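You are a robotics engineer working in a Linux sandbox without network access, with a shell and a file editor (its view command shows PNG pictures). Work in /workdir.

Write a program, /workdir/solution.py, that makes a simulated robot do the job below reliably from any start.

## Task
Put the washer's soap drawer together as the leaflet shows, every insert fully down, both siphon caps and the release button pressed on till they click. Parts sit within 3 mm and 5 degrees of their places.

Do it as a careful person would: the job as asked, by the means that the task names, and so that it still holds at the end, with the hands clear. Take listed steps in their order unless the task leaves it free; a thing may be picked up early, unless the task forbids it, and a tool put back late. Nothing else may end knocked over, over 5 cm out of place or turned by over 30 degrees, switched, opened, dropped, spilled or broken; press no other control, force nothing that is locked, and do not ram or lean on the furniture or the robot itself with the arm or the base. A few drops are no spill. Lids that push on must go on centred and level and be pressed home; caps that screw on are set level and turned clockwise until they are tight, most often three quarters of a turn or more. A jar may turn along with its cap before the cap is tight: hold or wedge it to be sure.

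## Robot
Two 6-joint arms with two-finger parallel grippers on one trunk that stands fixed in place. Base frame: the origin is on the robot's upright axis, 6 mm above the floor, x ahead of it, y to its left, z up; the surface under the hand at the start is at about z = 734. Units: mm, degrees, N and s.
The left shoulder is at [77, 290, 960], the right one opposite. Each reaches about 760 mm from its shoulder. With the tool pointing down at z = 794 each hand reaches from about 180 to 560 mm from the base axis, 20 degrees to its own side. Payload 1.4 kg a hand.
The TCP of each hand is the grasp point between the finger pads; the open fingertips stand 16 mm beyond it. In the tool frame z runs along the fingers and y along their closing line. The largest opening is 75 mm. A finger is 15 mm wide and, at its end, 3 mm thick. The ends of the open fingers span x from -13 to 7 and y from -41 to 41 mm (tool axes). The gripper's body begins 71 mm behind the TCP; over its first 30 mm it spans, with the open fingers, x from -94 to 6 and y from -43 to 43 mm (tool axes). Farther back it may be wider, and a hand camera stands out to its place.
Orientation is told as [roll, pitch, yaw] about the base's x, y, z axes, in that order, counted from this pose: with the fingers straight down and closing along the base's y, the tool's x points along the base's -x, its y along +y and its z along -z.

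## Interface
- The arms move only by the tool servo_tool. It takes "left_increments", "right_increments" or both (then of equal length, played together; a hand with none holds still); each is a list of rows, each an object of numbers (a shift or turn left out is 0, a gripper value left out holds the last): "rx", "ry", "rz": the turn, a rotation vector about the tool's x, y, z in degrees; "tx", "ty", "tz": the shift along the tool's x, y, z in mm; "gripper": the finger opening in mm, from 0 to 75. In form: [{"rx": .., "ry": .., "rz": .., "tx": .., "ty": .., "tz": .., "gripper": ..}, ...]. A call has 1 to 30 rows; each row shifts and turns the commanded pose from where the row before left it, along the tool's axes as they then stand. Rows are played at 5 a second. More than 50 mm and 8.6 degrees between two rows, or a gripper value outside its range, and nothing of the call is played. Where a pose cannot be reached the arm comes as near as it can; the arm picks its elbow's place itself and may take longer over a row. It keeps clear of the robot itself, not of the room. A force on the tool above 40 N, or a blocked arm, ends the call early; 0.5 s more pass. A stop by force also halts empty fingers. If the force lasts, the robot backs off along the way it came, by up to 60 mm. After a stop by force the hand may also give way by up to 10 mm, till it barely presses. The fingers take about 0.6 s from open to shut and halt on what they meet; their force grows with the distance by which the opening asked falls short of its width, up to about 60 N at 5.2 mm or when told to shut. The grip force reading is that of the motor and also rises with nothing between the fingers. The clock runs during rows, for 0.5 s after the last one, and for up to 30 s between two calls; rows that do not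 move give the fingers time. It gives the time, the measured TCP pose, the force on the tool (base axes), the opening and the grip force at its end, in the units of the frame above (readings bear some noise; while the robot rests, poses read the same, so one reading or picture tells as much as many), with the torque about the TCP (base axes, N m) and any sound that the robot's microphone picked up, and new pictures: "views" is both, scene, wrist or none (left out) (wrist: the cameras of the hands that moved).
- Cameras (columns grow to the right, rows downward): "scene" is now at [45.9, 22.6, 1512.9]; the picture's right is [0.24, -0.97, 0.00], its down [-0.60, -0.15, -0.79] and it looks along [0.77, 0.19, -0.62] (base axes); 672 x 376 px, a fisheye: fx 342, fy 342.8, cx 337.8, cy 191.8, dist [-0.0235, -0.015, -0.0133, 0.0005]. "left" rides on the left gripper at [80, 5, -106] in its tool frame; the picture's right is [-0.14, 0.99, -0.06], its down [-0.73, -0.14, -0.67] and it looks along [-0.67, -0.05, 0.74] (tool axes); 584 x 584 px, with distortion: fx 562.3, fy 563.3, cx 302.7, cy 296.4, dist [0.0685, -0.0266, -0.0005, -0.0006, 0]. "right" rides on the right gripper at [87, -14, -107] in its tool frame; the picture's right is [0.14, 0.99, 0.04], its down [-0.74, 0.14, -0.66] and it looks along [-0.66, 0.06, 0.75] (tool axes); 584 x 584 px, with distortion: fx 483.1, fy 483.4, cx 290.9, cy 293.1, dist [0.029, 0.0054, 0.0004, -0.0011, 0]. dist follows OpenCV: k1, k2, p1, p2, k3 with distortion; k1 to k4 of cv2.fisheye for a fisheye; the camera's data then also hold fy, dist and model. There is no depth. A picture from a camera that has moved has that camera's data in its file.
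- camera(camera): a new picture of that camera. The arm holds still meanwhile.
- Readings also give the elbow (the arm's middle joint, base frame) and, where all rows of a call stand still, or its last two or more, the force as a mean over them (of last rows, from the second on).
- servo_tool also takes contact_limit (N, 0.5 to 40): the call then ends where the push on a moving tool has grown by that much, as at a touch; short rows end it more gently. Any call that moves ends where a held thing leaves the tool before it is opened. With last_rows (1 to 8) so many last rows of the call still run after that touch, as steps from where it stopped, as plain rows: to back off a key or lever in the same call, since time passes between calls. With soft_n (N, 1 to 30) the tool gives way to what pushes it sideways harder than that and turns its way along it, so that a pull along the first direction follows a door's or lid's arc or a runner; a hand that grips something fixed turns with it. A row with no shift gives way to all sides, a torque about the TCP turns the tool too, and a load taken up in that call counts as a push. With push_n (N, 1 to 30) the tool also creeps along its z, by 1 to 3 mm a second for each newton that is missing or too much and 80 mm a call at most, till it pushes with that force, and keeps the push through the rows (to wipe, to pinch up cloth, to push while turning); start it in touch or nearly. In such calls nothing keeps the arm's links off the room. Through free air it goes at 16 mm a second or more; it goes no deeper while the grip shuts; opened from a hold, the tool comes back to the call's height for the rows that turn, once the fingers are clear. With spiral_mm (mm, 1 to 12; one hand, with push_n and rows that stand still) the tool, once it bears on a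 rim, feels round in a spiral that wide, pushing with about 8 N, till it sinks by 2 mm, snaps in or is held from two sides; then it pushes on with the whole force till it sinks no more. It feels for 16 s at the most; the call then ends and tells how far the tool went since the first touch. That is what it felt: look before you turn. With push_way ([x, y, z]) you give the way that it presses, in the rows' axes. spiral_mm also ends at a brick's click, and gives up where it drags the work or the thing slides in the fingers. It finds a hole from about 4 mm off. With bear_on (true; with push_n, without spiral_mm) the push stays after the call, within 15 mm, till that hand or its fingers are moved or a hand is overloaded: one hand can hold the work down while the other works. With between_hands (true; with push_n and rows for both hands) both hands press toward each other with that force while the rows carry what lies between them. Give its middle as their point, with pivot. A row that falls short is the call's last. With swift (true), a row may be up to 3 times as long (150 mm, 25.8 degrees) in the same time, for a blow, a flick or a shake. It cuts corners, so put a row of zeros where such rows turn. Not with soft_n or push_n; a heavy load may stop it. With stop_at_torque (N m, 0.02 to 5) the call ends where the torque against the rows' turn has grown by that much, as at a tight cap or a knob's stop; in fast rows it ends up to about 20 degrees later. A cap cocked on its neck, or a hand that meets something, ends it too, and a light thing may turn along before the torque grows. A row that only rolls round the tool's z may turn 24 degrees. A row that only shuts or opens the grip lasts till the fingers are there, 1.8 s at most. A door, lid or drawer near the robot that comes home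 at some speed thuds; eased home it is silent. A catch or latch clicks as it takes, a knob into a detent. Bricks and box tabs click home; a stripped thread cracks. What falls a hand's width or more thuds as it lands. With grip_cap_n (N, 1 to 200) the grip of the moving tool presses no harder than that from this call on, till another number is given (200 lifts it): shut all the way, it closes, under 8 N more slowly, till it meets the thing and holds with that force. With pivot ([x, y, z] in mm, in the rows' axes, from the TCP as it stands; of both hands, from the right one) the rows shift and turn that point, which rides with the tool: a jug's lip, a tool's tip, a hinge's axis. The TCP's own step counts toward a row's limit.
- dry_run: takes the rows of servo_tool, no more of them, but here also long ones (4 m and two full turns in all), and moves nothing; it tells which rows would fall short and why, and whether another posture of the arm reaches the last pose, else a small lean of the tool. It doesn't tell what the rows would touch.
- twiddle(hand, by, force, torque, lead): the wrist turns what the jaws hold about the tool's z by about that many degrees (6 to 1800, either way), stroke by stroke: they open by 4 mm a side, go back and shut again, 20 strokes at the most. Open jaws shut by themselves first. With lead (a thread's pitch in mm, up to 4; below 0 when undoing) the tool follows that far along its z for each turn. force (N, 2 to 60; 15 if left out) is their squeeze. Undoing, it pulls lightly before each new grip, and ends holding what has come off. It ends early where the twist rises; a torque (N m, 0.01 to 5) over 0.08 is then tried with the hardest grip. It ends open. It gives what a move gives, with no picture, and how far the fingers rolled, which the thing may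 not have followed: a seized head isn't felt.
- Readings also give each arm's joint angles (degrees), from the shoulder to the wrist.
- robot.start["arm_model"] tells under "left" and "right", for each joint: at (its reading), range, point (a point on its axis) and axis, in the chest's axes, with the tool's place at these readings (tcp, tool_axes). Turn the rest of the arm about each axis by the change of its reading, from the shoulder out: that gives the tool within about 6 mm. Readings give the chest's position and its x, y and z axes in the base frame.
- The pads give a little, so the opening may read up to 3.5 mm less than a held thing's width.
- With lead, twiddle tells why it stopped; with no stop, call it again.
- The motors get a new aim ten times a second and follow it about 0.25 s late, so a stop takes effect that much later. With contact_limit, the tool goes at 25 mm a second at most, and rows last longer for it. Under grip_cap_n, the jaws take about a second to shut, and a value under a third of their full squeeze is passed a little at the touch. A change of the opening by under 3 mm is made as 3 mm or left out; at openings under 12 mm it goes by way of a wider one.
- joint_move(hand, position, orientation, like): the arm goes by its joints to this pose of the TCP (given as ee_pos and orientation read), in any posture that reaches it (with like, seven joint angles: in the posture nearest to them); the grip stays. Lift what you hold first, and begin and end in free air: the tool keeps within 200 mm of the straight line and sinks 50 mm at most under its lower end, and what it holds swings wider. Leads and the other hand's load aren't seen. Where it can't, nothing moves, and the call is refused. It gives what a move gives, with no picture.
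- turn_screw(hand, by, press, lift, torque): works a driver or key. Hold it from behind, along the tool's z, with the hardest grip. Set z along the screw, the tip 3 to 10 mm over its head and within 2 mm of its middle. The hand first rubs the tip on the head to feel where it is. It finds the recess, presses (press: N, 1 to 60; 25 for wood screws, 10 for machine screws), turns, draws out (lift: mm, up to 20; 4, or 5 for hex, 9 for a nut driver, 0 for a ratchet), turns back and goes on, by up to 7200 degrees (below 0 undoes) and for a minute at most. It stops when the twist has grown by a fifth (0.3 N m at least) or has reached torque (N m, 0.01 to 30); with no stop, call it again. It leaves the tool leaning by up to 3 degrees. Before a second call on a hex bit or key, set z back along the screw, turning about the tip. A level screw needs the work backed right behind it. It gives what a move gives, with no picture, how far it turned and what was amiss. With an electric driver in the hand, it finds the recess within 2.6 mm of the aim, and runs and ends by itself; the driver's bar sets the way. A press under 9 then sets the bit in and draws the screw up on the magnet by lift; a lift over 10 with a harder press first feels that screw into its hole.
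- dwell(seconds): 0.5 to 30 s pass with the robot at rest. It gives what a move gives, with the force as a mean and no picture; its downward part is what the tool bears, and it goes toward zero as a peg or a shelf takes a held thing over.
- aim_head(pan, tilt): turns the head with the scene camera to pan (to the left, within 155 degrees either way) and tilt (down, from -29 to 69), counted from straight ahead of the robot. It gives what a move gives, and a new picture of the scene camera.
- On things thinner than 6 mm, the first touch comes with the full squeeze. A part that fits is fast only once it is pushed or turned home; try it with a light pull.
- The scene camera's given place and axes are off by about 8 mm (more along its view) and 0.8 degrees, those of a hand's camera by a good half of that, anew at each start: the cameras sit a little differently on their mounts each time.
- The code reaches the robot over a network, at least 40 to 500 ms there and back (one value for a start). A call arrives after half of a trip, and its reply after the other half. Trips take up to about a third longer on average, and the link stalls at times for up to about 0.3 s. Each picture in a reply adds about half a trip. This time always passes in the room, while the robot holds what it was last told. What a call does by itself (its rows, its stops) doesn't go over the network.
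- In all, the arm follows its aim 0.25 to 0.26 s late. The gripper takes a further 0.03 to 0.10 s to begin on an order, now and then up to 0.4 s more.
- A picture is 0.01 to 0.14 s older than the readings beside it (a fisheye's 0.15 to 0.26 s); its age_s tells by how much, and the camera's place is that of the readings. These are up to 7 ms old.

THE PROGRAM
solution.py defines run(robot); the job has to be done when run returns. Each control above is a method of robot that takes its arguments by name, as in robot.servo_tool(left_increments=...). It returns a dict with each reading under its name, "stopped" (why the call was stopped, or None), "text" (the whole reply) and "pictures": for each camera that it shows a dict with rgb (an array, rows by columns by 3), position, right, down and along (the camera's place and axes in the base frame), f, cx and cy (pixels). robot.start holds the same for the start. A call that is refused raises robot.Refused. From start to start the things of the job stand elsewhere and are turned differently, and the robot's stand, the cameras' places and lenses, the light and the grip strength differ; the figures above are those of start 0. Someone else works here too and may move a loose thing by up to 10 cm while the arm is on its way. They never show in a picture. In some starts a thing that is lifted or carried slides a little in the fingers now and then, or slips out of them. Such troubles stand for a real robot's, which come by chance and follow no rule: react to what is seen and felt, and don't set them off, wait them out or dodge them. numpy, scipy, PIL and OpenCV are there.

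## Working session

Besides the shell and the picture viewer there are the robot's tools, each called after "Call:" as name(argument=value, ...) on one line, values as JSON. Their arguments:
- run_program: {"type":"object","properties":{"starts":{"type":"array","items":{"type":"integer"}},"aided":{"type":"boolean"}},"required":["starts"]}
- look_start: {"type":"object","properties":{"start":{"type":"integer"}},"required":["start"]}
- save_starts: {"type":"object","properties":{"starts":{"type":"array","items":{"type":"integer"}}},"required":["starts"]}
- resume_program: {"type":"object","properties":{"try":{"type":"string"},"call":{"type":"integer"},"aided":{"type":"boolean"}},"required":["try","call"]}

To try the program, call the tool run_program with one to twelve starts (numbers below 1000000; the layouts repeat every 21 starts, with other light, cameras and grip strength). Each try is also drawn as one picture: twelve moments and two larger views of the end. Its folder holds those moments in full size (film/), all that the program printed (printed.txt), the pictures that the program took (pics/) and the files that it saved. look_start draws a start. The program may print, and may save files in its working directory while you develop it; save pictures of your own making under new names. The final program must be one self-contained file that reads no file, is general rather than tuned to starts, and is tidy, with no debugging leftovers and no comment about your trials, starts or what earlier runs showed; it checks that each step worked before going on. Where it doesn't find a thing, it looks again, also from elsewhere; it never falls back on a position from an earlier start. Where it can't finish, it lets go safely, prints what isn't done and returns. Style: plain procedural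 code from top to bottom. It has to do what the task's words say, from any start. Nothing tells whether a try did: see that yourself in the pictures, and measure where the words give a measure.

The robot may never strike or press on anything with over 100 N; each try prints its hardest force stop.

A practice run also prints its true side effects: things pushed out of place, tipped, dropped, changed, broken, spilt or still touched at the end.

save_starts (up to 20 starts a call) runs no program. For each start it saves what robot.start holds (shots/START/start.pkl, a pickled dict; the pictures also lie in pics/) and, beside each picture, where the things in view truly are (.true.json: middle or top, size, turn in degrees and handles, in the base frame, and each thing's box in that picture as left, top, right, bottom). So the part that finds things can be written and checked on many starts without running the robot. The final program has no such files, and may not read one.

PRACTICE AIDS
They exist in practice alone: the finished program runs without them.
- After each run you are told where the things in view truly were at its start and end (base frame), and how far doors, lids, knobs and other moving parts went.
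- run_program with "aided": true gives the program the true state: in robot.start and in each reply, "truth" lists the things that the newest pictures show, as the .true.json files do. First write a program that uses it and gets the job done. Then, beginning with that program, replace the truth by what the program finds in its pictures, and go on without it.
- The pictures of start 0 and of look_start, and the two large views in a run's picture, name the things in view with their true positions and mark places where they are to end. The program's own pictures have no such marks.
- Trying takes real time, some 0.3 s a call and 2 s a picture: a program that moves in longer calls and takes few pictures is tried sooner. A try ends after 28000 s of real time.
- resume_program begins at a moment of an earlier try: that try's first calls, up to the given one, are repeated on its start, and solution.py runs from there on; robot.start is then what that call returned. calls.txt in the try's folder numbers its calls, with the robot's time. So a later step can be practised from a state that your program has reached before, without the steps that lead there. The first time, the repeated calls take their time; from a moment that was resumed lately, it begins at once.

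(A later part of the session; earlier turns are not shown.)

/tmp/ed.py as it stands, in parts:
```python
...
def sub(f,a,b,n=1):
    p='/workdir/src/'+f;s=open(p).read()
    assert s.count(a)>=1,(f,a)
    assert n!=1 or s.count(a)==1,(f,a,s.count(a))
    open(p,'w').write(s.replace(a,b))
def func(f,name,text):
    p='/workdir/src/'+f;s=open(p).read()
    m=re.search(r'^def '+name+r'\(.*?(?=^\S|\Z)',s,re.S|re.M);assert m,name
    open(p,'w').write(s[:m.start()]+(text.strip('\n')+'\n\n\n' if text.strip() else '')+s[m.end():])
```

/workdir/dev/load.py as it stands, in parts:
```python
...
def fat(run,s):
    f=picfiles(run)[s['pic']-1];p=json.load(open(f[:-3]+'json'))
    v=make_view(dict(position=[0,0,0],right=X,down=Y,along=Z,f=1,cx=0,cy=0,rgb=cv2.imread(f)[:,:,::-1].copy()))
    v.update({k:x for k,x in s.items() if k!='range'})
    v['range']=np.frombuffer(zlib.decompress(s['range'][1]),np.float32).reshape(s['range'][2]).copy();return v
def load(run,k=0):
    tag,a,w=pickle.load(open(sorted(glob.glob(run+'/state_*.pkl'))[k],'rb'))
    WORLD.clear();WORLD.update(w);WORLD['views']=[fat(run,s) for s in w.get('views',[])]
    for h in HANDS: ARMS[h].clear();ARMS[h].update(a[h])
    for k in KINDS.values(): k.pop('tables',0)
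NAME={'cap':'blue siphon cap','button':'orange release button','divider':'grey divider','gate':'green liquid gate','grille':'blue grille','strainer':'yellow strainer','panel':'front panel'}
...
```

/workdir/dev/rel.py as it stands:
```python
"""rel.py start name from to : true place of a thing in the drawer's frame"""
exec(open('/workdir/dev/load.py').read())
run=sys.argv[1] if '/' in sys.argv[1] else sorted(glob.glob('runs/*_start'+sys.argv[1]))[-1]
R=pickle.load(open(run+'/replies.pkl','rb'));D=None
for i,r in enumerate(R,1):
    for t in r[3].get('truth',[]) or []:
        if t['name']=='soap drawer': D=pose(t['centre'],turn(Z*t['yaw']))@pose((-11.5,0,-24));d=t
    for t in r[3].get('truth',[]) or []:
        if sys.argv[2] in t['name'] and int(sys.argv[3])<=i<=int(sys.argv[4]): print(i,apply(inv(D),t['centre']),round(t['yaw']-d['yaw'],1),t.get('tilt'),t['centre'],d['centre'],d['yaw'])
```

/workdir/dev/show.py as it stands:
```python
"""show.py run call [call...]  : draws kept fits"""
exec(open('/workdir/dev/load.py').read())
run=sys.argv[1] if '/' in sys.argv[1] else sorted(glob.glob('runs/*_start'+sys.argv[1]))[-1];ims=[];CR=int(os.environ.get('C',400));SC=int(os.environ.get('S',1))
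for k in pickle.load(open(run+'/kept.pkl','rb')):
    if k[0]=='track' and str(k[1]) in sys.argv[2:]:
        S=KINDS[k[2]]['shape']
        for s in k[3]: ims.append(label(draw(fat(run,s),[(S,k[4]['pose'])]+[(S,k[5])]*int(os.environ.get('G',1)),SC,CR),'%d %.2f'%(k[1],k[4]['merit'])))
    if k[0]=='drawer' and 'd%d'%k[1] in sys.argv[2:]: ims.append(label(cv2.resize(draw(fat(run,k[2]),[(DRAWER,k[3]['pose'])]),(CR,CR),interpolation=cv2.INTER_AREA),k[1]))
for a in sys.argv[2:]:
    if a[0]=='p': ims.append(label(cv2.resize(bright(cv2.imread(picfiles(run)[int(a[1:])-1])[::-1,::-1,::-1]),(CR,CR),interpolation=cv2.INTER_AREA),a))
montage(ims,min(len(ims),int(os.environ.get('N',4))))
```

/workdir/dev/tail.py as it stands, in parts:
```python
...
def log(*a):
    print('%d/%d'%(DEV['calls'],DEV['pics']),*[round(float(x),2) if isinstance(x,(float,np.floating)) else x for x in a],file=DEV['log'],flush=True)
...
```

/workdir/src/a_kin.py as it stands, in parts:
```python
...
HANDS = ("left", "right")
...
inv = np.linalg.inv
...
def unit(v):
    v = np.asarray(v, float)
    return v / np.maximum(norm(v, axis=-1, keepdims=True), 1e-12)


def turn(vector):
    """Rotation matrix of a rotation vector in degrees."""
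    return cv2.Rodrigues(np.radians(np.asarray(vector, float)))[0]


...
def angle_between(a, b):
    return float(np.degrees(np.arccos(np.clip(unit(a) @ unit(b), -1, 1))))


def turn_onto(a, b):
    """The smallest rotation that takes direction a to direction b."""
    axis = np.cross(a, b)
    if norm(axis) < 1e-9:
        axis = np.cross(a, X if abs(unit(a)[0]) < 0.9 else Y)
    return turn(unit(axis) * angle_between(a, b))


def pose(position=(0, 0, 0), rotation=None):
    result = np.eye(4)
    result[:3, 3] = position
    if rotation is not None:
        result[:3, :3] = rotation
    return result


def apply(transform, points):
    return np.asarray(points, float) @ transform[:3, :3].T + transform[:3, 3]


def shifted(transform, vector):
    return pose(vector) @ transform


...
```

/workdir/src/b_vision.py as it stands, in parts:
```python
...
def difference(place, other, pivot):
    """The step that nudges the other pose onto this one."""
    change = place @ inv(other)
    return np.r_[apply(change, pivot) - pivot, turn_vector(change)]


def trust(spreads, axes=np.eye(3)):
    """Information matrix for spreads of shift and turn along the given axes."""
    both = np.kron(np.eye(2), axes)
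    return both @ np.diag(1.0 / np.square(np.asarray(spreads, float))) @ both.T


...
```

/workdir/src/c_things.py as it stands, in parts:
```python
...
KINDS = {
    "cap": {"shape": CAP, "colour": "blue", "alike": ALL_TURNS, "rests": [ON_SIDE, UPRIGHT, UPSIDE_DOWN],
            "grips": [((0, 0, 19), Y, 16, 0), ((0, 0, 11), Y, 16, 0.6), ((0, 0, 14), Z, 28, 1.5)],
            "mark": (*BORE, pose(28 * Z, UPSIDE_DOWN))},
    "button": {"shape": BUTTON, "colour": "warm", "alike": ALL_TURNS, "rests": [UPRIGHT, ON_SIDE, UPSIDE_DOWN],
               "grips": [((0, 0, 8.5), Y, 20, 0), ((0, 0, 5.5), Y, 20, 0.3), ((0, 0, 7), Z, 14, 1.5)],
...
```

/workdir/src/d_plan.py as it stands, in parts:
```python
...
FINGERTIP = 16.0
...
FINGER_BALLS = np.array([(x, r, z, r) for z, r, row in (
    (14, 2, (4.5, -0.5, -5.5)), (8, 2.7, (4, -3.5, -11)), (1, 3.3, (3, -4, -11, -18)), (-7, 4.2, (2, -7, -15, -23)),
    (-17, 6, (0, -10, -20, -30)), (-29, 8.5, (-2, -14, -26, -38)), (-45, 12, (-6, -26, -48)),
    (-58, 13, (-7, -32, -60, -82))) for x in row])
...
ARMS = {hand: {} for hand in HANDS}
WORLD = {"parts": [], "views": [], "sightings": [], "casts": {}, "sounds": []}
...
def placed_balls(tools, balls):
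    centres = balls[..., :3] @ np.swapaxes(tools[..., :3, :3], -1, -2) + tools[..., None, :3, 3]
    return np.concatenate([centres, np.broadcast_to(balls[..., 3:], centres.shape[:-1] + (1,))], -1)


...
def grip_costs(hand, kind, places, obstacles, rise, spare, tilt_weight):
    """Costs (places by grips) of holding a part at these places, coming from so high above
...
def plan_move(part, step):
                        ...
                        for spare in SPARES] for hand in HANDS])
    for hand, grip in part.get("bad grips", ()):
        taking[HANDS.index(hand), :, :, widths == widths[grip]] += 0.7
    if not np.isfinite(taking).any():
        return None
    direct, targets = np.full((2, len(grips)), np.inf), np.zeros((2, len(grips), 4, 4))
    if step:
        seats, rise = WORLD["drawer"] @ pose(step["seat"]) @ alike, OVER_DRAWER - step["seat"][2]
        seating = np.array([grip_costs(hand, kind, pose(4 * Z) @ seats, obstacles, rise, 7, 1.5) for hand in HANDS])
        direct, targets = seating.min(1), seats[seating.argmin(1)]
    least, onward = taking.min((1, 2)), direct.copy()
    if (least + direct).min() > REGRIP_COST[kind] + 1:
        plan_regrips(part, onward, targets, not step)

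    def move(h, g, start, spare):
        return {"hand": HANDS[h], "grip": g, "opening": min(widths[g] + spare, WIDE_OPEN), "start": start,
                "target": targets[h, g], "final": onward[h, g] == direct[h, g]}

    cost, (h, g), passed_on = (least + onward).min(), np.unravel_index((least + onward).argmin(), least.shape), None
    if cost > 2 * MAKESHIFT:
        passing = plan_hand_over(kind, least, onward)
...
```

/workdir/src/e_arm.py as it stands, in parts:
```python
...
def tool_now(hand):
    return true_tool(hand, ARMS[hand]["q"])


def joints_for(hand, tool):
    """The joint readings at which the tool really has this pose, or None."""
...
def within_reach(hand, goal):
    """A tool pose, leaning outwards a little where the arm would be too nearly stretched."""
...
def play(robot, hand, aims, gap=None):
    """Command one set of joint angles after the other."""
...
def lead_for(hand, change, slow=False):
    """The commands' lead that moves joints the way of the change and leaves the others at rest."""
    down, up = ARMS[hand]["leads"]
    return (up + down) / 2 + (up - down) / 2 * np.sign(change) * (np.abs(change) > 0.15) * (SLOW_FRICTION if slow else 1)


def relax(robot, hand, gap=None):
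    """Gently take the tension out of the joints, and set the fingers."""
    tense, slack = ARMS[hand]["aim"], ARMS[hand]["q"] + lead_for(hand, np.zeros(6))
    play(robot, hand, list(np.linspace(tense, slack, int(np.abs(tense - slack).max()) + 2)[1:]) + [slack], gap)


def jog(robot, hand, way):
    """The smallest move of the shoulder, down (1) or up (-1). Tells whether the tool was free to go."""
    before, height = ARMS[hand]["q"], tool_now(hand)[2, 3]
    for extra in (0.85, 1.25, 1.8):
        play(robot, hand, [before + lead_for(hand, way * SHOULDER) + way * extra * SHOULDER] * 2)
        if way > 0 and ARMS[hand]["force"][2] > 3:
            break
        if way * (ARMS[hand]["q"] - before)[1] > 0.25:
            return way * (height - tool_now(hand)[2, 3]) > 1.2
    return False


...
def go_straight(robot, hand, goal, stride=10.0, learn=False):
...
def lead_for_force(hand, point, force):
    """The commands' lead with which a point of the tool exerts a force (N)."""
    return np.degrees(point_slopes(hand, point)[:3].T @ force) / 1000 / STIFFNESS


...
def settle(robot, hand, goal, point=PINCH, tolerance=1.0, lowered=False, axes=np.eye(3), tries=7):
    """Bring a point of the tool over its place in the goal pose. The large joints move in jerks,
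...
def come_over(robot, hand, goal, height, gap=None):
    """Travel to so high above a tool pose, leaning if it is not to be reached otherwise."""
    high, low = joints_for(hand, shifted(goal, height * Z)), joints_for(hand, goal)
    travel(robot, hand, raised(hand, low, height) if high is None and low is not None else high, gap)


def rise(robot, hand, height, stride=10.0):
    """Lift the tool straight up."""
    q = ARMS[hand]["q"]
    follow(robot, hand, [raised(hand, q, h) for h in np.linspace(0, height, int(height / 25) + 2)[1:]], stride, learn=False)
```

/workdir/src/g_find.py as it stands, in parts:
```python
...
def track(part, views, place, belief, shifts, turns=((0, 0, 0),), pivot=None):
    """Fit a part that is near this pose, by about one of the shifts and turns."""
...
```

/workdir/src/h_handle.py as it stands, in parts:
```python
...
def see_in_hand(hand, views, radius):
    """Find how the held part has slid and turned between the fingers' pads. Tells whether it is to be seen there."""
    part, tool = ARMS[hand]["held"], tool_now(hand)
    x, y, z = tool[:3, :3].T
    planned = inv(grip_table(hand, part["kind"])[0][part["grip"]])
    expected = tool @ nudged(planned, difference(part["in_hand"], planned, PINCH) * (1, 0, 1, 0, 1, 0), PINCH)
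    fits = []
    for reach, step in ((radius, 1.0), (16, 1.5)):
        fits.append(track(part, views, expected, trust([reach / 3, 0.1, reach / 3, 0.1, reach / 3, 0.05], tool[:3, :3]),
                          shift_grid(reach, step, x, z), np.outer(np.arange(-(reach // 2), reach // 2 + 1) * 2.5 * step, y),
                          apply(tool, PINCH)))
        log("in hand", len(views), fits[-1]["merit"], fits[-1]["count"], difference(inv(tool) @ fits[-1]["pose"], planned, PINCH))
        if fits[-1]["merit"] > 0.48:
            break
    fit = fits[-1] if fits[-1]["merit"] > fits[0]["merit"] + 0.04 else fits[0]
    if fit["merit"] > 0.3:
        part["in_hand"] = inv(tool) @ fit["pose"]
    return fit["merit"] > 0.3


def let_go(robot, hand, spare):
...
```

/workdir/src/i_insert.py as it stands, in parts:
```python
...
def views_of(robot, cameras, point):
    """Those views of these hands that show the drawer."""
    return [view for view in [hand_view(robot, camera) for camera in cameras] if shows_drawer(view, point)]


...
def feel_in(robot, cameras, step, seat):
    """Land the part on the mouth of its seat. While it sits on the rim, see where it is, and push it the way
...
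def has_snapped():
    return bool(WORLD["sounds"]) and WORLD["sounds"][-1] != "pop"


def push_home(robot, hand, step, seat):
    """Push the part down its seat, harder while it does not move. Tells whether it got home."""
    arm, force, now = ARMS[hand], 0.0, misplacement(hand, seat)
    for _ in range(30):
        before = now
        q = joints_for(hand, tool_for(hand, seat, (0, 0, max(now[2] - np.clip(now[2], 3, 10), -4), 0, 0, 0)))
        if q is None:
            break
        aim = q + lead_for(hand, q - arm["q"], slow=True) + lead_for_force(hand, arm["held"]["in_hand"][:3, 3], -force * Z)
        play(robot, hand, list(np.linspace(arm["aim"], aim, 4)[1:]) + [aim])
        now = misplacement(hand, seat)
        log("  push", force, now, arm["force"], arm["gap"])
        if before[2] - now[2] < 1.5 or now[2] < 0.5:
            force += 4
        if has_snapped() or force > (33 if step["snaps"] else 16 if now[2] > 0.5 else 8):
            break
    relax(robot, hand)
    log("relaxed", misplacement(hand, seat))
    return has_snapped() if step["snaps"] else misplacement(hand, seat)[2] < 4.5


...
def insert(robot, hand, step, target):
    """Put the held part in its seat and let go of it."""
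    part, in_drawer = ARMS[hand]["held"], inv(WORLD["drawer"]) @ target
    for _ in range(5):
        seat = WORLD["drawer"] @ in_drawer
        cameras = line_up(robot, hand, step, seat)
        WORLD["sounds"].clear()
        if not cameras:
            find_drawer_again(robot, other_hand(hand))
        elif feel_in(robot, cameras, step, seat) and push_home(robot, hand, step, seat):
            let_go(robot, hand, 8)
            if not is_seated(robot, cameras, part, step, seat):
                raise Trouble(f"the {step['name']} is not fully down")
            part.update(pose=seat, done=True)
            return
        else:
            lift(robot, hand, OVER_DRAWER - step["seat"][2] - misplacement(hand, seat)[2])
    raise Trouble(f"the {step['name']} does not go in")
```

```bash
cd /workdir && awk -F/ '$1>=448 && $1<=545' runs/024_start218/log.txt | grep -v "  land\|   end\|  feel\|drawer\|regis" | cut -c1-150;  awk -F/ '$1>=352 && $1<=459' runs/024_start222/log.txt | grep -v "  land\|   end\|  feel\|drawer\|regis" | cut -c1-150
```

```text
448/89 RESULT release button 0.42 [ 0.   0.1 -0.9  0.  -0.   0. ] ['snap']
448/89 checkpoint front panel
450/90 inspect panel 0.65 [ 0.1  0.3 -0.3  0.3 -0.1 -0.1]
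450/90   plan cost 8.03
450/90 PLAN front panel panel left False False 40.0 [-25, -25] [588.9 146.7 752.7] [ 336.1 -136.5  741.4]
452/91 take panel 0.83 197 [ 0.3 -0.3  0.1  0.  -0.   0.1]
453/91   descend [-0.3 -2.7 -1.3] 0
456/91 gripped 20.0 [ 1.3  0.4 -0.7  0.9 -0.8 -0.3]
458/91 TROUBLE the fingers missed the panel
458/91 checkpoint front panel
460/92 inspect panel 0.65 [ 1.  -2.5  1.8 -0.1 -0.2 -0.1]
460/92   plan cost 8.75
460/92 PLAN front panel panel left False False 40.0 [-25, -25] [590.1 144.1 754.5] [ 336.1 -136.5  741.4]
462/93 take panel 0.87 184 [-2.9  3.2 -0.5 -0.1  0.1  0.2]
465/93   descend [ 1.  -3.3 -0.5] 0
469/93 gripped 13.6 [-0.6 -1.2  0.1  1.2 -0.4 -0. ]
471/93 lift [-1.3 -0.2 -4. ]
474/94 in hand 1 0.55 178 [-1.1  0.1  1.1  0.1 -1.3  0.1]
477/94 down [-1.1 -5.4 -1.5 -0.4 -0.1 -0.5] [-3.7  6.   2.2]
481/94 checkpoint front panel
484/95 inspect panel 0.62 [-1.8  1.1 -2.1  0.3 -0.5 -0.4]
484/95   plan cost 1.55
484/95 PLAN front panel panel right True False 40.0 [-20, -20] [ 336.9 -140.3  739.3] [518.  -71.6 754.2]
486/96 take panel 0.73 219 [-2.2  1.3  0.2 -0.1  0.1 -0.3]
488/96   descend [-1.6 -1.  -2.5] 0
491/96 gripped 20.0 [ 0.2  0.6 -1.6  0.3  0.1  0.1]
493/96 TROUBLE the fingers missed the panel
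493/96 checkpoint front panel
495/97 inspect panel 0.66 [-3.2 -1.   0.5  0.1 -0.2 -0.7]
495/97   plan cost 2.25
495/97 PLAN front panel panel right True False 40.0 [-20, -20] [ 333.8 -141.2  739.9] [518.  -71.6 754.2]
497/98 take panel 0.71 222 [-1.9  3.2  0.4 -0.1  0.3  0.2]
499/98   descend [-1.3 -0.5 -1.2] 0
502/98 gripped 13.3 [ 0.9  0.3 -0.2 -0.1 -0.1  0.2]
504/98 lift [ 0.   0.5 -3.5]
509/100 in hand 2 0.63 665 [ 1.4  0.  -0.8  0.1 -0.9 -0. ]
512/100 lined up [ 0.6 -0.5  0.   0.6 -0.2 -0. ] [-0.6 -0.4  0.9  0.  -0.6  0. ]
514/102 in hand 2 0.61 656 [ 1.4 -0.1 -0.9  0.1 -1.  -0. ]
520/102 lined up [ 0.2  0.6  0.   0.9 -0.1 -0.1] [ 0.2  0.4  2.   0.2 -0.8  0.1]
524/104 in hand 2 0.62 653 [ 1.3  0.  -1.1  0.1 -1.  -0. ]
524/104   on rim [ -1.4 -12.8  -2.3   4.8  -1.1   0.5]
529/106 in hand 2 0.62 655 [ 1.3  0.  -1.2  0.1 -1.1 -0. ]
529/106   on rim [  1.  -12.2  -2.4   5.   -1.7   0.4]
533/106   push 0.0 [ 1.   1.4 25.8  0.  -0.2 -0.1] [-5.6 -2.5 -1.3] 13.3
534/106   push 0.0 [ 0.1  1.6 15.   0.1 -0.2 -0. ] [ 1.7  0.8 -0.8] 13.3
535/106   push 0.0 [-0.8  0.6  5.5  0.2 -0.1 -0. ] [ 2.7  2.1 -0.5] 13.3
536/106   push 0.0 [ 0.3  0.5  0.4  0.1 -0.1 -0. ] [-6.2 -3.4  1. ] 13.3
537/106   push 4.0 [ 0.3  1.  -1.   0.1 -0.1 -0. ] [2.1 1.3 8.3] 13.3
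538/106   push 8.0 [-0.6  0.  -1.3  0.1 -0.1  0.1] [ 1.5  0.8 10.6] 13.3
539/106 relaxed [-0.9  0.8  1.3  0.3 -0.1  0.1]
545/108 RESULT front panel 0.7 [-0.2 -0.9  0.  -2.2  0.2  0. ] []
352/78 RESULT strainer 0.54 [-0.4 -0.4 -0.3 -0.3  0.  -0.1] []
352/78 checkpoint release button
354/79 inspect button 0.79 [ 0.3  0.5 -0.1 -0.  -0.   0. ]
354/79   plan cost 0.74
354/79 PLAN release button button right True False 46.0 [0, 0] [ 411.3 -421.3  746.4] [ 449.8 -167.2  795.5]
356/80 take button 0.72 96 [-1.5 -0.8 -0.  -0.  -0.  -1.7]
358/80   descend [-1.6  2.5  0.1] 0
364/80 gripped 18.5 [ 0.9  3.4  0.3 -0.2  0.1  0.3]
366/80 lift [-0.1  0.3 -2.3]
371/82 in hand 2 0.55 78 [-2.8  0.   0.3 -0.   5.8 -0. ]
373/82 lined up [-0.9 -0.1  0.   0.3 -0.9 -0.1] [-1.2  3.9  8.2  0.2  0.   0.1]
375/84 in hand 2 0.66 66 [-2.7  0.   0.3 -0.   6.7 -0. ]
377/84 lined up [ 0.   0.1  0.  -1.  -1.3  0.1] [-1.   3.1  8.5 -0.2  1.3 -0.1]
383/86 in hand 2 0.62 69 [-2.8 -0.   0.4 -0.   7.2  0. ]
383/86   on rim [ 0.8 -0.3 -2.  -1.4  1.1 -0.1]
386/86   push 0.0 [ 0.6  0.5  1.1 -0.  -0.1 -0.3] [ 3.6  0.7 -0.2] 18.5
387/86   push 4.0 [ 0.7 -0.  -0.4 -0.1 -0.1  0. ] [ 0.1 -1.2  5.7] 18.5
388/86   push 8.0 [ 1.  -0.1 -1.1 -0.  -0.2 -0.1] [ 0.3 -1.  12.2] 18.5
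389/86   push 12.0 [ 1.  -0.4 -1.6 -0.1 -0.1 -0.1] [ 0.  -0.6 14.6] 18.5
390/86   push 16.0 [ 2.1 -0.2 -2.1 -0.1 -0.2 -0.2] [-0.7 -1.1 19.1] 18.5
391/86   push 20.0 [ 0.7 -0.8 -2.3 -0.2 -0.2  0. ] [-1.2 -0.9 20.5] 18.5
392/86   push 24.0 [ 1.9 -3.1 -3.9 -0.1 -0.2  0. ] [-0.2 -0.6 24.3] 18.5
393/86   push 28.0 [ 2.7 -4.5 -7.9 -1.3 -0.6 -0.1] [-3.3 -1.1 27.2] 18.5
394/86   push 32.0 [ 2.2 -3.7 -6.  -0.6 -0.4 -0.1] [ 0.4 -0.3 27.7] 18.5
395/86 relaxed [ 0.2  0.3  0.3  0.5  0.3 -0.1]
397/86 lift [-0.5  1.  -2.5]
402/88 in hand 2 0.54 80 [-1.9 -0.  -0.8  0.   8.4  0. ]
403/88 lined up [ 0.3 -1.  -0.   0.3 -1.3  0.3] [-2.2  3.1  9.6  0.   0.1 -0.3]
405/90 in hand 2 0.56 78 [-1.9  0.  -0.9 -0.   8.5 -0. ]
406/90 lined up [ 0.6 -0.3  0.   0.5 -1.3  0.1] [-1.6  3.  10.1  0.1 -0.1 -0.1]
413/92 in hand 2 0.52 77 [-2.   0.  -0.8 -0.   8.7 -0. ]
413/92   on rim [-0.3 -0.3 -0.9 -1.2 -0.3 -0.2]
416/92   push 0.0 [-1.2  0.5  2.4  0.3  0.2 -0. ] [ 3.1  1.1 -1.2] 18.5
417/92   push 4.0 [-0.4  0.2  0.6  0.   0.2 -0.1] [-1.9 -0.5  4.9] 18.5
418/92   push 4.0 [ 0.3  0.9  0.6  0.1  0.1 -0.3] [-0.5 -0.1  7.4] 18.5
419/92   push 8.0 [-0.5  0.  -0.3  0.1  0.1  0. ] [ 0.9 -0.1 11.6] 18.5
420/92   push 12.0 [-0.7 -0.2 -0.6 -0.1 -0.  -0. ] [-3.6 -1.2 14.4] 18.5
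421/92   push 16.0 [-0.2 -0.3 -1.1  0.  -0.  -0.1] [ 1.5 -0.1 20.9] 18.5
422/92   push 20.0 [ 0.1 -0.3 -1.3 -0.1 -0.  -0.1] [-0.5 -0.9 22.4] 18.5
423/92   push 24.0 [ 1.5 -2.6 -4.3 -0.5 -0.2 -0.1] [-1.  -1.  25.8] 18.5
424/92   push 28.0 [ 1.3 -2.4 -3.3 -0.3 -0.1 -0.2] [ 0.4 -0.5 26.3] 18.5
425/92   push 32.0 [ 1.9 -3.9 -7.6 -1.1 -0.4 -0.1] [-1.5 -1.3 31. ] 18.5
426/92 relaxed [-1.   0.9  0.9 -0.1  0.2 -0.1]
428/92 lift [ 0.8 -0.7 -2. ]
433/94 in hand 2 0.57 82 [-1.9  0.  -0.4 -0.   4.1 -0. ]
435/94 lined up [-0.4 -1.1  0.   0.1 -0.5  0. ] [-2.2  3.5  8.6  0.7  0.3 -0. ]
437/96 in hand 2 0.57 81 [-1.9  0.  -0.5 -0.   3.4 -0. ]
439/96 lined up [-0.3  0.   0.   1.4 -0.5 -0.1] [-1.   3.3  8.2  0.7 -1.1  0.1]
443/96   push 0.0 [-0.2 -0.   1.2 -0.  -0.2  0.2] [4.4 0.5 0. ] 18.5
444/96   push 0.0 [-1.3 -0.4  0.  -0.1  0.2  0.1] [0.5 0.  4.5] 18.5
445/96   push 4.0 [ 0.2 -0.1 -0.5 -0.1 -0.1  0.1] [-0.8 -1.3  8.1] 18.5
446/96   push 8.0 [-0.2 -0.8 -1.8 -0.1 -0.   0.1] [ 1.  -0.3 13.3] 18.5
447/96   push 12.0 [-0.2 -1.1 -2.3 -0.2 -0.1  0.1] [-0.1  0.7 15.9] 18.5
448/96   push 16.0 [ 0.2 -1.  -2.2  0.1 -0.   0. ] [ 1.6  0.8 17.8] 18.5
449/96   push 20.0 [ 0.6 -1.1 -2.8 -0.5 -0.2  0.1] [-2.7 -1.3 21.6] 18.5
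450/96   push 24.0 [ 1.4 -3.7 -4.7 -0.5 -0.2  0.1] [-0.2  0.3 24.6] 18.5
451/96   push 28.0 [ 1.9 -5.  -8.6 -1.3 -0.4  0. ] [-4.2 -1.8 27.2] 18.5
452/96   push 32.0 [ 0.9 -3.6 -4.9 -0.5 -0.3  0.1] [-0.1  0.2 26.6] 18.5
453/96 !! None ['heard: snap']
453/96 relaxed [-1.8 -0.8 -0.4  0.2  0.4  0.1]
459/98 RESULT release button 0.7 [ 0.1  0.2 -0.6  0.   0.   0. ] ['snap']
459/98 checkpoint front panel
```

```bash
cd /workdir && python dev/rel.py 222 button 385 395 | cut -c1-150; python dev/rel.py 222 button 447 454 | cut -c1-150;  python dev/rel.py 210 button 390 402 | cut -c1-150; python - <<'E'
import pickle
R=pickle.load(open('/workdir/runs/024_start222/replies.pkl','rb'))
for i in list(range(388,395))+list(range(447,454)):
    r=R[i][3];print(i+1,[(t['name'][:9],t['centre'],t.get('tilt')) for t in r['truth'] if t['name'][:4] in('soap','oran','grey')],r['right_torque'])
E
```

```text
385 [127.9   0.1  45. ] 209.0 7 [448.0, -177.0, 805.0] [458.0, -61.0, 784.0] -95.0
386 [127.9   0.1  45. ] 208.0 7 [448.0, -177.0, 805.0] [458.0, -61.0, 784.0] -95.0
387 [127.9   0.1  45. ] 208.0 7 [448.0, -177.0, 805.0] [458.0, -61.0, 784.0] -95.0
388 [127.9   0.1  44. ] 208.0 7 [448.0, -177.0, 804.0] [458.0, -61.0, 784.0] -95.0
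389 [127.8   1.1  44. ] 208.0 7 [449.0, -177.0, 804.0] [458.0, -61.0, 784.0] -95.0
390 [127.8   1.1  44. ] 208.0 7 [449.0, -177.0, 804.0] [458.0, -61.0, 784.0] -95.0
391 [127.8   1.1  44. ] 208.0 7 [449.0, -177.0, 804.0] [458.0, -61.0, 784.0] -95.0
392 [127.8   1.1  44. ] 208.0 6 [449.0, -177.0, 804.0] [458.0, -61.0, 784.0] -95.0
393 [127.8   1.1  44. ] 208.0 6 [449.0, -177.0, 804.0] [458.0, -61.0, 784.0] -95.0
394 [126.8   1.1  44. ] 208.0 6 [449.0, -176.0, 804.0] [458.0, -61.0, 784.0] -95.0
395 [126.8   1.1  45. ] 208.0 6 [449.0, -176.0, 805.0] [458.0, -61.0, 784.0] -95.0
447 [126.8   1.1  44. ] 208.0 2 [449.0, -176.0, 804.0] [458.0, -61.0, 784.0] -95.0
448 [127.8   1.1  43. ] 208.0 2 [449.0, -176.0, 803.0] [458.0, -60.0, 784.0] -95.0
449 [127.9   0.1  44. ] 208.0 2 [449.0, -176.0, 804.0] [459.0, -60.0, 784.0] -95.0
450 [127.9   0.1  43. ] 208.0 2 [449.0, -176.0, 803.0] [459.0, -60.0, 784.0] -95.0
451 [127.9   0.1  43. ] 208.0 2 [449.0, -176.0, 803.0] [459.0, -60.0, 784.0] -95.0
452 [127.9   0.1  43. ] 208.0 2 [449.0, -176.0, 803.0] [459.0, -60.0, 784.0] -95.0
453 [127.9   0.1  44. ] 208.0 2 [449.0, -176.0, 804.0] [459.0, -60.0, 784.0] -95.0
454 [127.9   0.1  44. ] 208.0 2 [449.0, -176.0, 804.0] [459.0, -60.0, 784.0] -95.0
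390 [126.8  -0.   51. ] -75.0 6 [457.0, -129.0, 800.0] [449.0, -14.0, 773.0] -86.0
391 [127.8  -0.1  45. ] -76.0 6 [457.0, -130.0, 794.0] [449.0, -14.0, 773.0] -86.0
392 [127.8  -0.1  45. ] -76.0 6 [457.0, -130.0, 794.0] [449.0, -14.0, 773.0] -86.0
393 [127.8  -0.1  44. ] -76.0 6 [457.0, -130.0, 793.0] [449.0, -14.0, 773.0] -86.0
394 [127.7  -1.1  44. ] -76.0 6 [457.0, -130.0, 793.0] [450.0, -14.0, 773.0] -86.0
395 [127.7  -1.1  44. ] -76.0 6 [457.0, -130.0, 793.0] [450.0, -14.0, 773.0] -86.0
396 [127.7  -1.1  44. ] -76.0 6 [457.0, -130.0, 793.0] [450.0, -14.0, 773.0] -86.0
397 [127.7  -1.1  44. ] -76.0 6 [457.0, -130.0, 793.0] [450.0, -14.0, 773.0] -86.0
398 [127.7  -1.1  44. ] -76.0 5 [457.0, -130.0, 793.0] [450.0, -14.0, 773.0] -86.0
399 [127.7  -1.1  43. ] -75.0 0 [457.0, -130.0, 792.0] [450.0, -14.0, 773.0] -86.0
400 [127.7  -1.1  43. ] -75.0 0 [457.0, -130.0, 792.0] [450.0, -14.0, 773.0] -86.0
401 [127.7  -1.1  43. ] -75.0 0 [457.0, -130.0, 792.0] [450.0, -14.0, 773.0] -86.0
402 [127.7  -1.1  43. ] -75.0 0 [457.0, -130.0, 792.0] [450.0, -14.0, 773.0] -86.0
389 [('grey divi', [489.0, -52.0, 795.0], 0), ('orange re', [449.0, -177.0, 804.0], 7), ('soap draw', [458.0, -61.0, 784.0], 0), ('soap draw', [748.0, -68.0, 881.0], 0)] [0.06, -0.1, -0.01]
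390 [('grey divi', [489.0, -52.0, 795.0], 0), ('orange re', [449.0, -177.0, 804.0], 7), ('soap draw', [458.0, -61.0, 784.0], 0), ('soap draw', [748.0, -68.0, 881.0], 0)] [0.08, -0.07, -0.09]
391 [('grey divi', [489.0, -52.0, 795.0], 0), ('orange re', [449.0, -177.0, 804.0], 7), ('soap draw', [458.0, -61.0, 784.0], 0), ('soap draw', [748.0, -68.0, 881.0], 0)] [0.06, -0.04, 0.0]
392 [('grey divi', [489.0, -52.0, 795.0], 0), ('orange re', [449.0, -177.0, 804.0], 6), ('soap draw', [458.0, -61.0, 784.0], 0), ('soap draw', [748.0, -68.0, 881.0], 0)] [0.04, 0.03, -0.01]
393 [('grey divi', [489.0, -52.0, 795.0], 0), ('orange re', [449.0, -177.0, 804.0], 6), ('soap draw', [458.0, -61.0, 784.0], 0), ('soap draw', [748.0, -68.0, 881.0], 0)] [0.15, -0.27, -0.02]
394 [('grey divi', [489.0, -52.0, 795.0], 0), ('orange re', [449.0, -176.0, 804.0], 6), ('soap draw', [458.0, -61.0, 784.0], 0), ('soap draw', [748.0, -68.0, 881.0], 0)] [0.1, -0.03, -0.01]
395 [('grey divi', [489.0, -52.0, 795.0], 0), ('orange re', [449.0, -176.0, 805.0], 6), ('soap draw', [458.0, -61.0, 784.0], 0), ('soap draw', [748.0, -68.0, 881.0], 0)] [0.01, -0.02, 0.05]
448 [('grey divi', [489.0, -52.0, 795.0], 0), ('orange re', [449.0, -176.0, 803.0], 2), ('soap draw', [458.0, -60.0, 784.0], 0), ('soap draw', [748.0, -68.0, 881.0], 0)] [0.08, 0.07, 0.03]
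449 [('grey divi', [489.0, -52.0, 795.0], 0), ('orange re', [449.0, -176.0, 804.0], 2), ('soap draw', [459.0, -60.0, 784.0], 0), ('soap draw', [748.0, -68.0, 881.0], 0)] [0.08, -0.16, -0.01]
450 [('grey divi', [489.0, -52.0, 795.0], 0), ('orange re', [449.0, -176.0, 803.0], 2), ('soap draw', [459.0, -60.0, 784.0], 0), ('soap draw', [748.0, -68.0, 881.0], 0)] [0.1, -0.09, -0.02]
451 [('grey divi', [489.0, -52.0, 795.0], 0), ('orange re', [449.0, -176.0, 803.0], 2), ('soap draw', [459.0, -60.0, 784.0], 0), ('soap draw', [748.0, -68.0, 881.0], 0)] [0.12, -0.26, -0.03]
452 [('grey divi', [489.0, -52.0, 795.0], 0), ('orange re', [449.0, -176.0, 803.0], 2), ('soap draw', [459.0, -60.0, 784.0], 0), ('soap draw', [748.0, -68.0, 881.0], 0)] [0.15, -0.03, 0.02]
453 [('grey divi', [489.0, -52.0, 795.0], 0), ('orange re', [449.0, -176.0, 804.0], 2), ('soap draw', [459.0, -60.0, 784.0], 0), ('soap draw', [748.0, -68.0, 881.0], 0)] [0.12, 0.0, -0.02]
454 [('grey divi', [489.0, -52.0, 795.0], 0), ('orange re', [449.0, -176.0, 804.0], 2), ('soap draw', [459.0, -60.0, 784.0], 0), ('soap draw', [748.0, -68.0, 881.0], 0)] [0.05, 0.01, -0.03]
```

```bash
cd /workdir && C=130 S=3 python dev/show.py runs/024_start222 371 433 && cp /tmp/m.png /tmp/m1.png; grep -h "in hand" runs/024_start210/log.txt | sed -n 14,22p
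```

```text
303/65 in hand 2 0.74 344 [-1.6 -0.  -2.4  0.1 -0.8 -0. ]
339/71 in hand 2 0.64 677 [-0.1  0.1 -1.4 -0.1 -0.6  0. ]
342/73 in hand 2 0.66 674 [-0.1  0.1 -1.3 -0.1 -0.5 -0. ]
350/75 in hand 2 0.64 678 [-0.1  0.1 -1.3 -0.  -0.4 -0. ]
380/81 in hand 2 0.63 67 [-0.6 -0.   1.4  0.   6.1 -0. ]
384/83 in hand 2 0.61 79 [-0.6  0.   1.3  0.   6.8  0. ]
422/88 in hand 1 0.7 162 [-1.7  0.  -0.3  0.1 -0.3  0.1]
444/92 in hand 2 0.62 622 [-0.5  0.  -1.8 -0.1  0.7  0. ]
447/94 in hand 2 0.63 614 [-0.   0.  -2.1 -0.   0.5 -0. ]
```

View /tmp/m1.png

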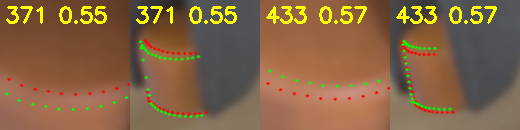

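```bash
cd /workdir && C=390 S=3 python dev/show.py runs/024_start222 371 433 && cp /tmp/m.png /tmp/m1.png; grep -n "def draw" -A16 dev/v.py
```

```text
4:def draw(view,items,scale=1,crop=None,flip=True):
5-    im=bright(np.clip(view['rgb'],0,255));im=cv2.resize(im,None,fx=scale,fy=scale,interpolation=cv2.INTER_CUBIC)
6-    allp=[]
7-    for k,(shape,place) in enumerate(items):
8-        own,_=outline(shape,apply(inv(place),view['pose'][:3,3]));P=apply(place,own);px=project(view,P);ok=in_sight(view,P)
9-        px=(px+.5)*scale-.5;allp.append(px)
10-        for p in px[ok]: cv2.circle(im,tuple((p*16).round().astype(int)),14 if scale>1 else 8,[(255,0,0),(0,255,0),(255,255,0),(255,0,255),(0,255,255)][k%5],-1,cv2.LINE_AA,4)
11-    if crop:
12-        c=np.clip((allp[0].min(0)+allp[0].max(0))/2-crop/2,0,np.array(im.shape[1::-1])-crop).astype(int);im=im[c[1]:c[1]+crop,c[0]:c[0]+crop]
13-    return np.ascontiguousarray(im[::-1,::-1] if flip and not view['fisheye'] else im)
14-def rectify(view,T,o,u,v,w,h,s=5,grid=10):
15-    a,b=np.meshgrid(np.arange(w*s)/s,np.arange(h*s)/s)
16-    uv=project(view,apply(T,np.array(o)+a[...,None]*u+b[...,None]*v)).astype(np.float32)
17-    im=cv2.remap(view['raw'] if 'raw' in view else view['rgb'],uv,None,cv2.INTER_CUBIC).astype(float)
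18-    im=np.clip((im-np.percentile(im,1))*255/(np.percentile(im,99.7)-np.percentile(im,1)),0,255).astype(np.uint8)
19-    im[::grid*s,::s]=(255,0,0);im[::s,::grid*s]=(255,0,0)
20-    return im
```

View /tmp/m1.png

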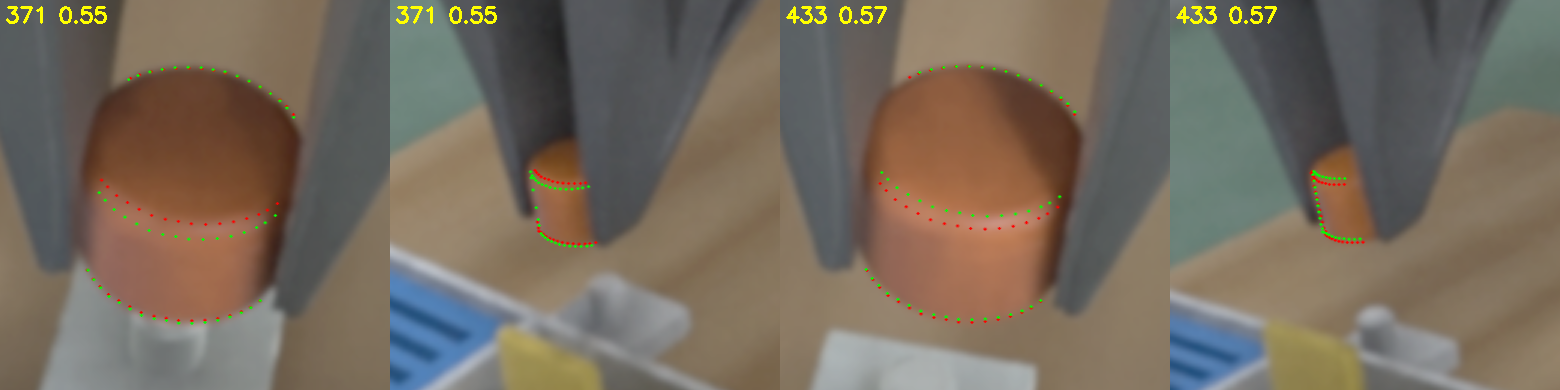

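```bash
cd /workdir && cat > dev/tilt.py <<'E'
import glob,pickle,re,sys,numpy as np,collections
out=collections.defaultdict(list)
for run in sorted(glob.glob('runs/0*')):
    if run[5:8] not in sys.argv[1:]: continue
    try: L=open(run+'/log.txt').read().splitlines();R=pickle.load(open(run+'/replies.pkl','rb'))
    except Exception: continue
    kind=None
    for i,l in enumerate(L):
        if 'PLAN' in l: kind=re.search(r'(\w+) (left|right)',l).group(1)
        if ' push ' in l and ' push ' not in L[i-1] and '!!' not in L[i-1]:
            c=int(l.split('/')[0]);T=[t for t in R[c-1][3].get('truth',[]) if kind in t['name']]
            if T: out[kind].append(max(T,key=lambda t:t['centre'][2]).get('tilt'))
for k,v in out.items(): print(k,v)
E
python dev/tilt.py 019 020 021 022 024
```

```text
cap [2, 2, 2, 2, 1, 2, 2, 1, 2, 2, 0, 1, 2, 1, 2, 1, 2, 2, 2, 1, 2, 2, 2, 1, 2, 1, 1, 1, 1, 2, 2, 2, 0, 2, 2, 3, 2, 1, 2, 1]
divider [0, 0, 1, 0, 1, 0, 0, 1, 1, 1, 1, 1, 1, 1, 0, 0, 1]
grille [0, 0, 0, 0, 0, 1, 0, 0, 0, 0, 0, 0, 0, 0, 1, 0, 0]
gate [0, 0, 1, 0, 1, 1, 0, 0, 0, 2, 0, 0, 1, 1, 1, 1, 1]
strainer [1, 1, 0, 0, 1, 1, 0, 2, 1, 1, 1, 0, 0, 1, 1, 1]
button [0, 3, 2, 2, 2, 2, 6, 1, 1, 2, 1, 6, 3, 2, 6, 4, 6, 1, 2, 7, 8, 3, 1, 2]
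panel [1, 0, 1, 1, 0, 1, 1, 1, 1, 2, 2, 1, 1, 0, 1, 1, 1]
```

```bash
cd /workdir && cp -r src /tmp/src_bak6 && cat dev/ed.py && python - <<'E'
exec(open('dev/ed.py').read())
func('i_insert.py','push_home','''def push_home(robot, hand, step, home, point):
    """Push a point of the tool down till the tool is home, harder while it does not move. Tells whether it got there.
    The push on the overhanging tab leans towards the drawer, which would tip up otherwise."""
    arm, force, height = ARMS[hand], 0.0, apply(tool_now(hand) - home, point)[2]
    way = -Z - 0.25 * WORLD["drawer"][:3, 0] * (step["kind"] == "button")
    for _ in range(30):
        before = height
        q = joints_for(hand, shifted(home, max(height - np.clip(height, 3, 10), -4) * Z))
        if q is None:
            break
        aim = q + lead_for(hand, q - arm["q"], slow=True) + lead_for_force(hand, point, force * way)
        play(robot, hand, list(np.linspace(arm["aim"], aim, 4)[1:]) + [aim])
        height = apply(tool_now(hand) - home, point)[2]
        log("  push", force, (difference(tool_now(hand), home, apply(home, point)).reshape(2, 3) @ WORLD["drawer"][:3, :3]).ravel(), arm["force"], arm["gap"])
        if before - height < 1.5 or height < 0.5:
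            force += 4
        if has_snapped() or height < -13 or force > (33 if step["snaps"] else 16 if height > 0.5 else 8):
            break
    relax(robot, hand)
    log("relaxed", apply(tool_now(hand) - home, point))
    return apply(tool_now(hand) - home, point)[2] < 4.5 or has_snapped()


def press_on(robot, cameras, step, seat):
    """Press a part that stands loose on its seat with the shut fingertips."""
    hand, tips = cameras[0], FINGERTIP * Z
    top, rotation = apply(seat, KINDS[step["kind"]]["shape"]["size"] * Z), tool_now(hand)[:3, :3]
    home = within_reach(hand, pose(top, turn_onto(rotation[:, 2], -Z) @ rotation) @ pose(-tips))
    come_over(robot, hand, home, 25, 0)
    views_of(robot, [hand], top)
    go_straight(robot, hand, shifted(home, 8 * Z), 7)
    settle(robot, hand, home, tips, lowered=True)
    push_home(robot, hand, step, home, tips)
    rise(robot, hand, 50, 7)
''')
sub('i_insert.py','''        elif feel_in(robot, cameras, step, seat) and push_home(robot, hand, step, seat):
            let_go(robot, hand, 8)
''','''        elif (feel_in(robot, cameras, step, seat)
              and push_home(robot, hand, step, seat @ inv(part["in_hand"]), part["in_hand"][:3, 3])):
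            let_go(robot, hand, 8)
            for _ in range(2):
                if step["snaps"] and not has_snapped():
                    press_on(robot, hand, step, seat)
''')
sub('i_insert.py','''def press_on(robot, cameras, step, seat):''','''def press_on(robot, hand, step, seat):''')
sub('i_insert.py','''    hand, tips = cameras[0], FINGERTIP * Z
    top, rotation = apply(seat, KINDS[step["kind"]]["shape"]["size"] * Z), tool_now(hand)[:3, :3]
''','''    top, tips = apply(seat, KINDS[step["kind"]]["shape"]["size"] * Z), FINGERTIP * Z
    rotation = tool_now(hand)[:3, :3]
''')
sub('e_arm.py','for extra in (0.85, 1.25, 1.8):','for extra in (0.85, 1.25, 1.8, 2.5):')
sub('h_handle.py','''    fits = []
    for reach, step in ((radius, 1.0), (16, 1.5)):
        fits.append(track(part, views, expected, trust([reach / 3, 0.1, reach / 3, 0.1, reach / 3, 0.05], tool[:3, :3]),
''','''    fits = []
    for reach, step in ((radius, 1.0), (16, 1.5)):
        # The button is too squat for a small tilt to show.
        tilt = 0.1 if part["kind"] == "button" and not fits else reach / 3
        fits.append(track(part, views, expected, trust([reach / 3, 0.1, reach / 3, 0.1, tilt, 0.05], tool[:3, :3]),
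''')
sub('d_plan.py','''        seating = np.array([grip_costs(hand, kind, pose(4 * Z) @ seats, obstacles, rise, 7, 1.5) for hand in HANDS])
''','''        seating = np.array([grip_costs(hand, kind, pose(4 * Z) @ seats, obstacles, rise, 7, 1.5) for hand in HANDS])
        if kind == "button":
            tips = placed_balls(grips, FINGER_BALLS) @ (0, 0, 1, -1)
            seating += np.where(tips.min(-1) > 0, 0, np.inf)
''')
E
grep -n "seating" src/d_plan.py
```

```text
import re
def sub(f,a,b,n=1):
    p='/workdir/src/'+f;s=open(p).read()
    assert s.count(a)>=1,(f,a)
    assert n!=1 or s.count(a)==1,(f,a,s.count(a))
    open(p,'w').write(s.replace(a,b))
def func(f,name,text):
    p='/workdir/src/'+f;s=open(p).read()
    m=re.search(r'^def '+name+r'\(.*?(?=^\S|\Z)',s,re.S|re.M);assert m,name
    open(p,'w').write(s[:m.start()]+(text.strip('\n')+'\n\n\n' if text.strip() else '')+s[m.end():])
271:        seating = np.array([grip_costs(hand, kind, pose(4 * Z) @ seats, obstacles, rise, 7, 1.5) for hand in HANDS])
274:            seating += np.where(tips.min(-1) > 0, 0, np.inf)
275:        direct, targets = seating.min(1), seats[seating.argmin(1)]
```

```bash
cd /workdir && python - <<'E'
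exec(open('dev/ed.py').read())
sub('d_plan.py','''        if kind == "button":
            tips = placed_balls(grips, FINGER_BALLS) @ (0, 0, 1, -1)
            seating += np.where(tips.min(-1) > 0, 0, np.inf)
        direct, targets = seating.min(1), seats[seating.argmin(1)]
''','''        tips_below = (placed_balls(grips, FINGER_BALLS) @ (0, 0, 1, -1)).min(-1) < 0
        direct, targets = np.where(tips_below, np.inf, seating.min(1)), seats[seating.argmin(1)]
''')
sub('h_handle.py','''tilt = 0.1 if part["kind"] == "button" and not fits else reach / 3''','''tilt = 0.1 if part["kind"] == "button" else reach / 3''')
E
cat dev/v.py | head -3; cat > dev/btn2.py <<'E'
exec(open('/workdir/dev/load.py').read())
for run in sorted(glob.glob('runs/02[24]_*')):
    try: K=pickle.load(open(run+'/kept.pkl','rb'))
    except Exception: continue
    R=pickle.load(open(run+'/replies.pkl','rb'))
    ks=[k for k in K if k[0]=='track' and k[2]=='button' and len(k[3])==2][:1]
    for k in ks:
        load(run,-1);_,c,kind,views,fit,place,belief,shifts,turns,pivot,parts,drawer=k
        WORLD.update(parts=parts,drawer=drawer);part=[p for p in parts if p['kind']=='button'][0]
        y=unit(turns[-1]);b=belief.copy();b[3:,3:]+=100*np.outer(y,y)
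        new=track(part,[fat(run,s) for s in views],place,b,shifts,turns,pivot)
        T={t['name']:t for t in R[c-1][3]['truth']+R[c-2][3]['truth']}
        d=[t for r in R[:c] for t in r[3].get('truth',[]) if t['name']=='soap drawer'][-1];D=pose(d['centre'],turn(Z*d['yaw']))@pose((-11.5,0,-24));tb=apply(inv(D),T[NAME['button']]['centre'])
        e=lambda f:apply(inv(drawer)@f['pose'],(0,0,7))-tb
        print(run[5:],'%.2f %.2f'%(fit['merit'],new['merit']),e(fit),e(new),'tilt %.1f %.1f true'%(angle_between(fit['pose'][:3,2],Z),angle_between(new['pose'][:3,2],Z)),T[NAME['button']]['tilt'])
E
python dev/btn2.py
```

```text
import sys,os,time;sys.path.insert(0,'/workdir/dev')
from lib import *
for f in sorted(glob.glob('/workdir/src/*.py')): exec(compile(open(f).read(),f,'exec'))
022_start1 0.66 0.61 [ 0.8  0.9 -0.7] [ 0.8  0.9 -0.6] tilt 1.8 0.1 true 0
022_start10 0.56 0.49 [ 1.5  0.1 -1.7] [ 0.9  0.1 -1.2] tilt 5.6 0.3 true 0
022_start11 0.35 0.40 [ 0.5 -0.5  0.4] [ 0.3 -0.5  0.3] tilt 1.7 0.5 true 1
022_start13 0.50 0.49 [-2.7 -0.3 -0.4] [-2.7 -0.3 -0.3] tilt 0.5 0.8 true 1
022_start2 0.66 0.64 [ 0.5  1.2 -0.3] [ 0.6  1.2 -0.3] tilt 2.0 0.4 true 1
022_start3 0.60 0.59 [ 0.6 -1.4 -1.2] [ 0.6 -1.4 -1.3] tilt 1.1 0.2 true 1
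024_start210 0.63 0.59 [ 0.1  0.1 -0.9] [-0.1  0.1 -1. ] tilt 6.2 0.1 true 0
024_start214 0.74 0.73 [ 0.5  0.5 -0.7] [ 0.6  0.5 -0.6] tilt 1.4 0.5 true 4
024_start218 0.61 0.61 [ 0.5  1.2 -0.8] [ 0.4  1.2 -0.6] tilt 1.5 0.5 true 0
024_start222 0.55 0.54 [ 0.6 -0.7 -1.5] [ 0.3 -0.7 -1.5] tilt 5.8 0.2 true 0
024_start224 0.58 0.58 [-0.1 -0.4 -0.2] [-0.1 -0.4 -0.2] tilt 0.6 0.2 true 0
024_start225 0.69 0.66 [ 0.3 -0.2 -0.6] [ 0.3 -0.2 -0.6] tilt 2.0 0.2 true 0
```

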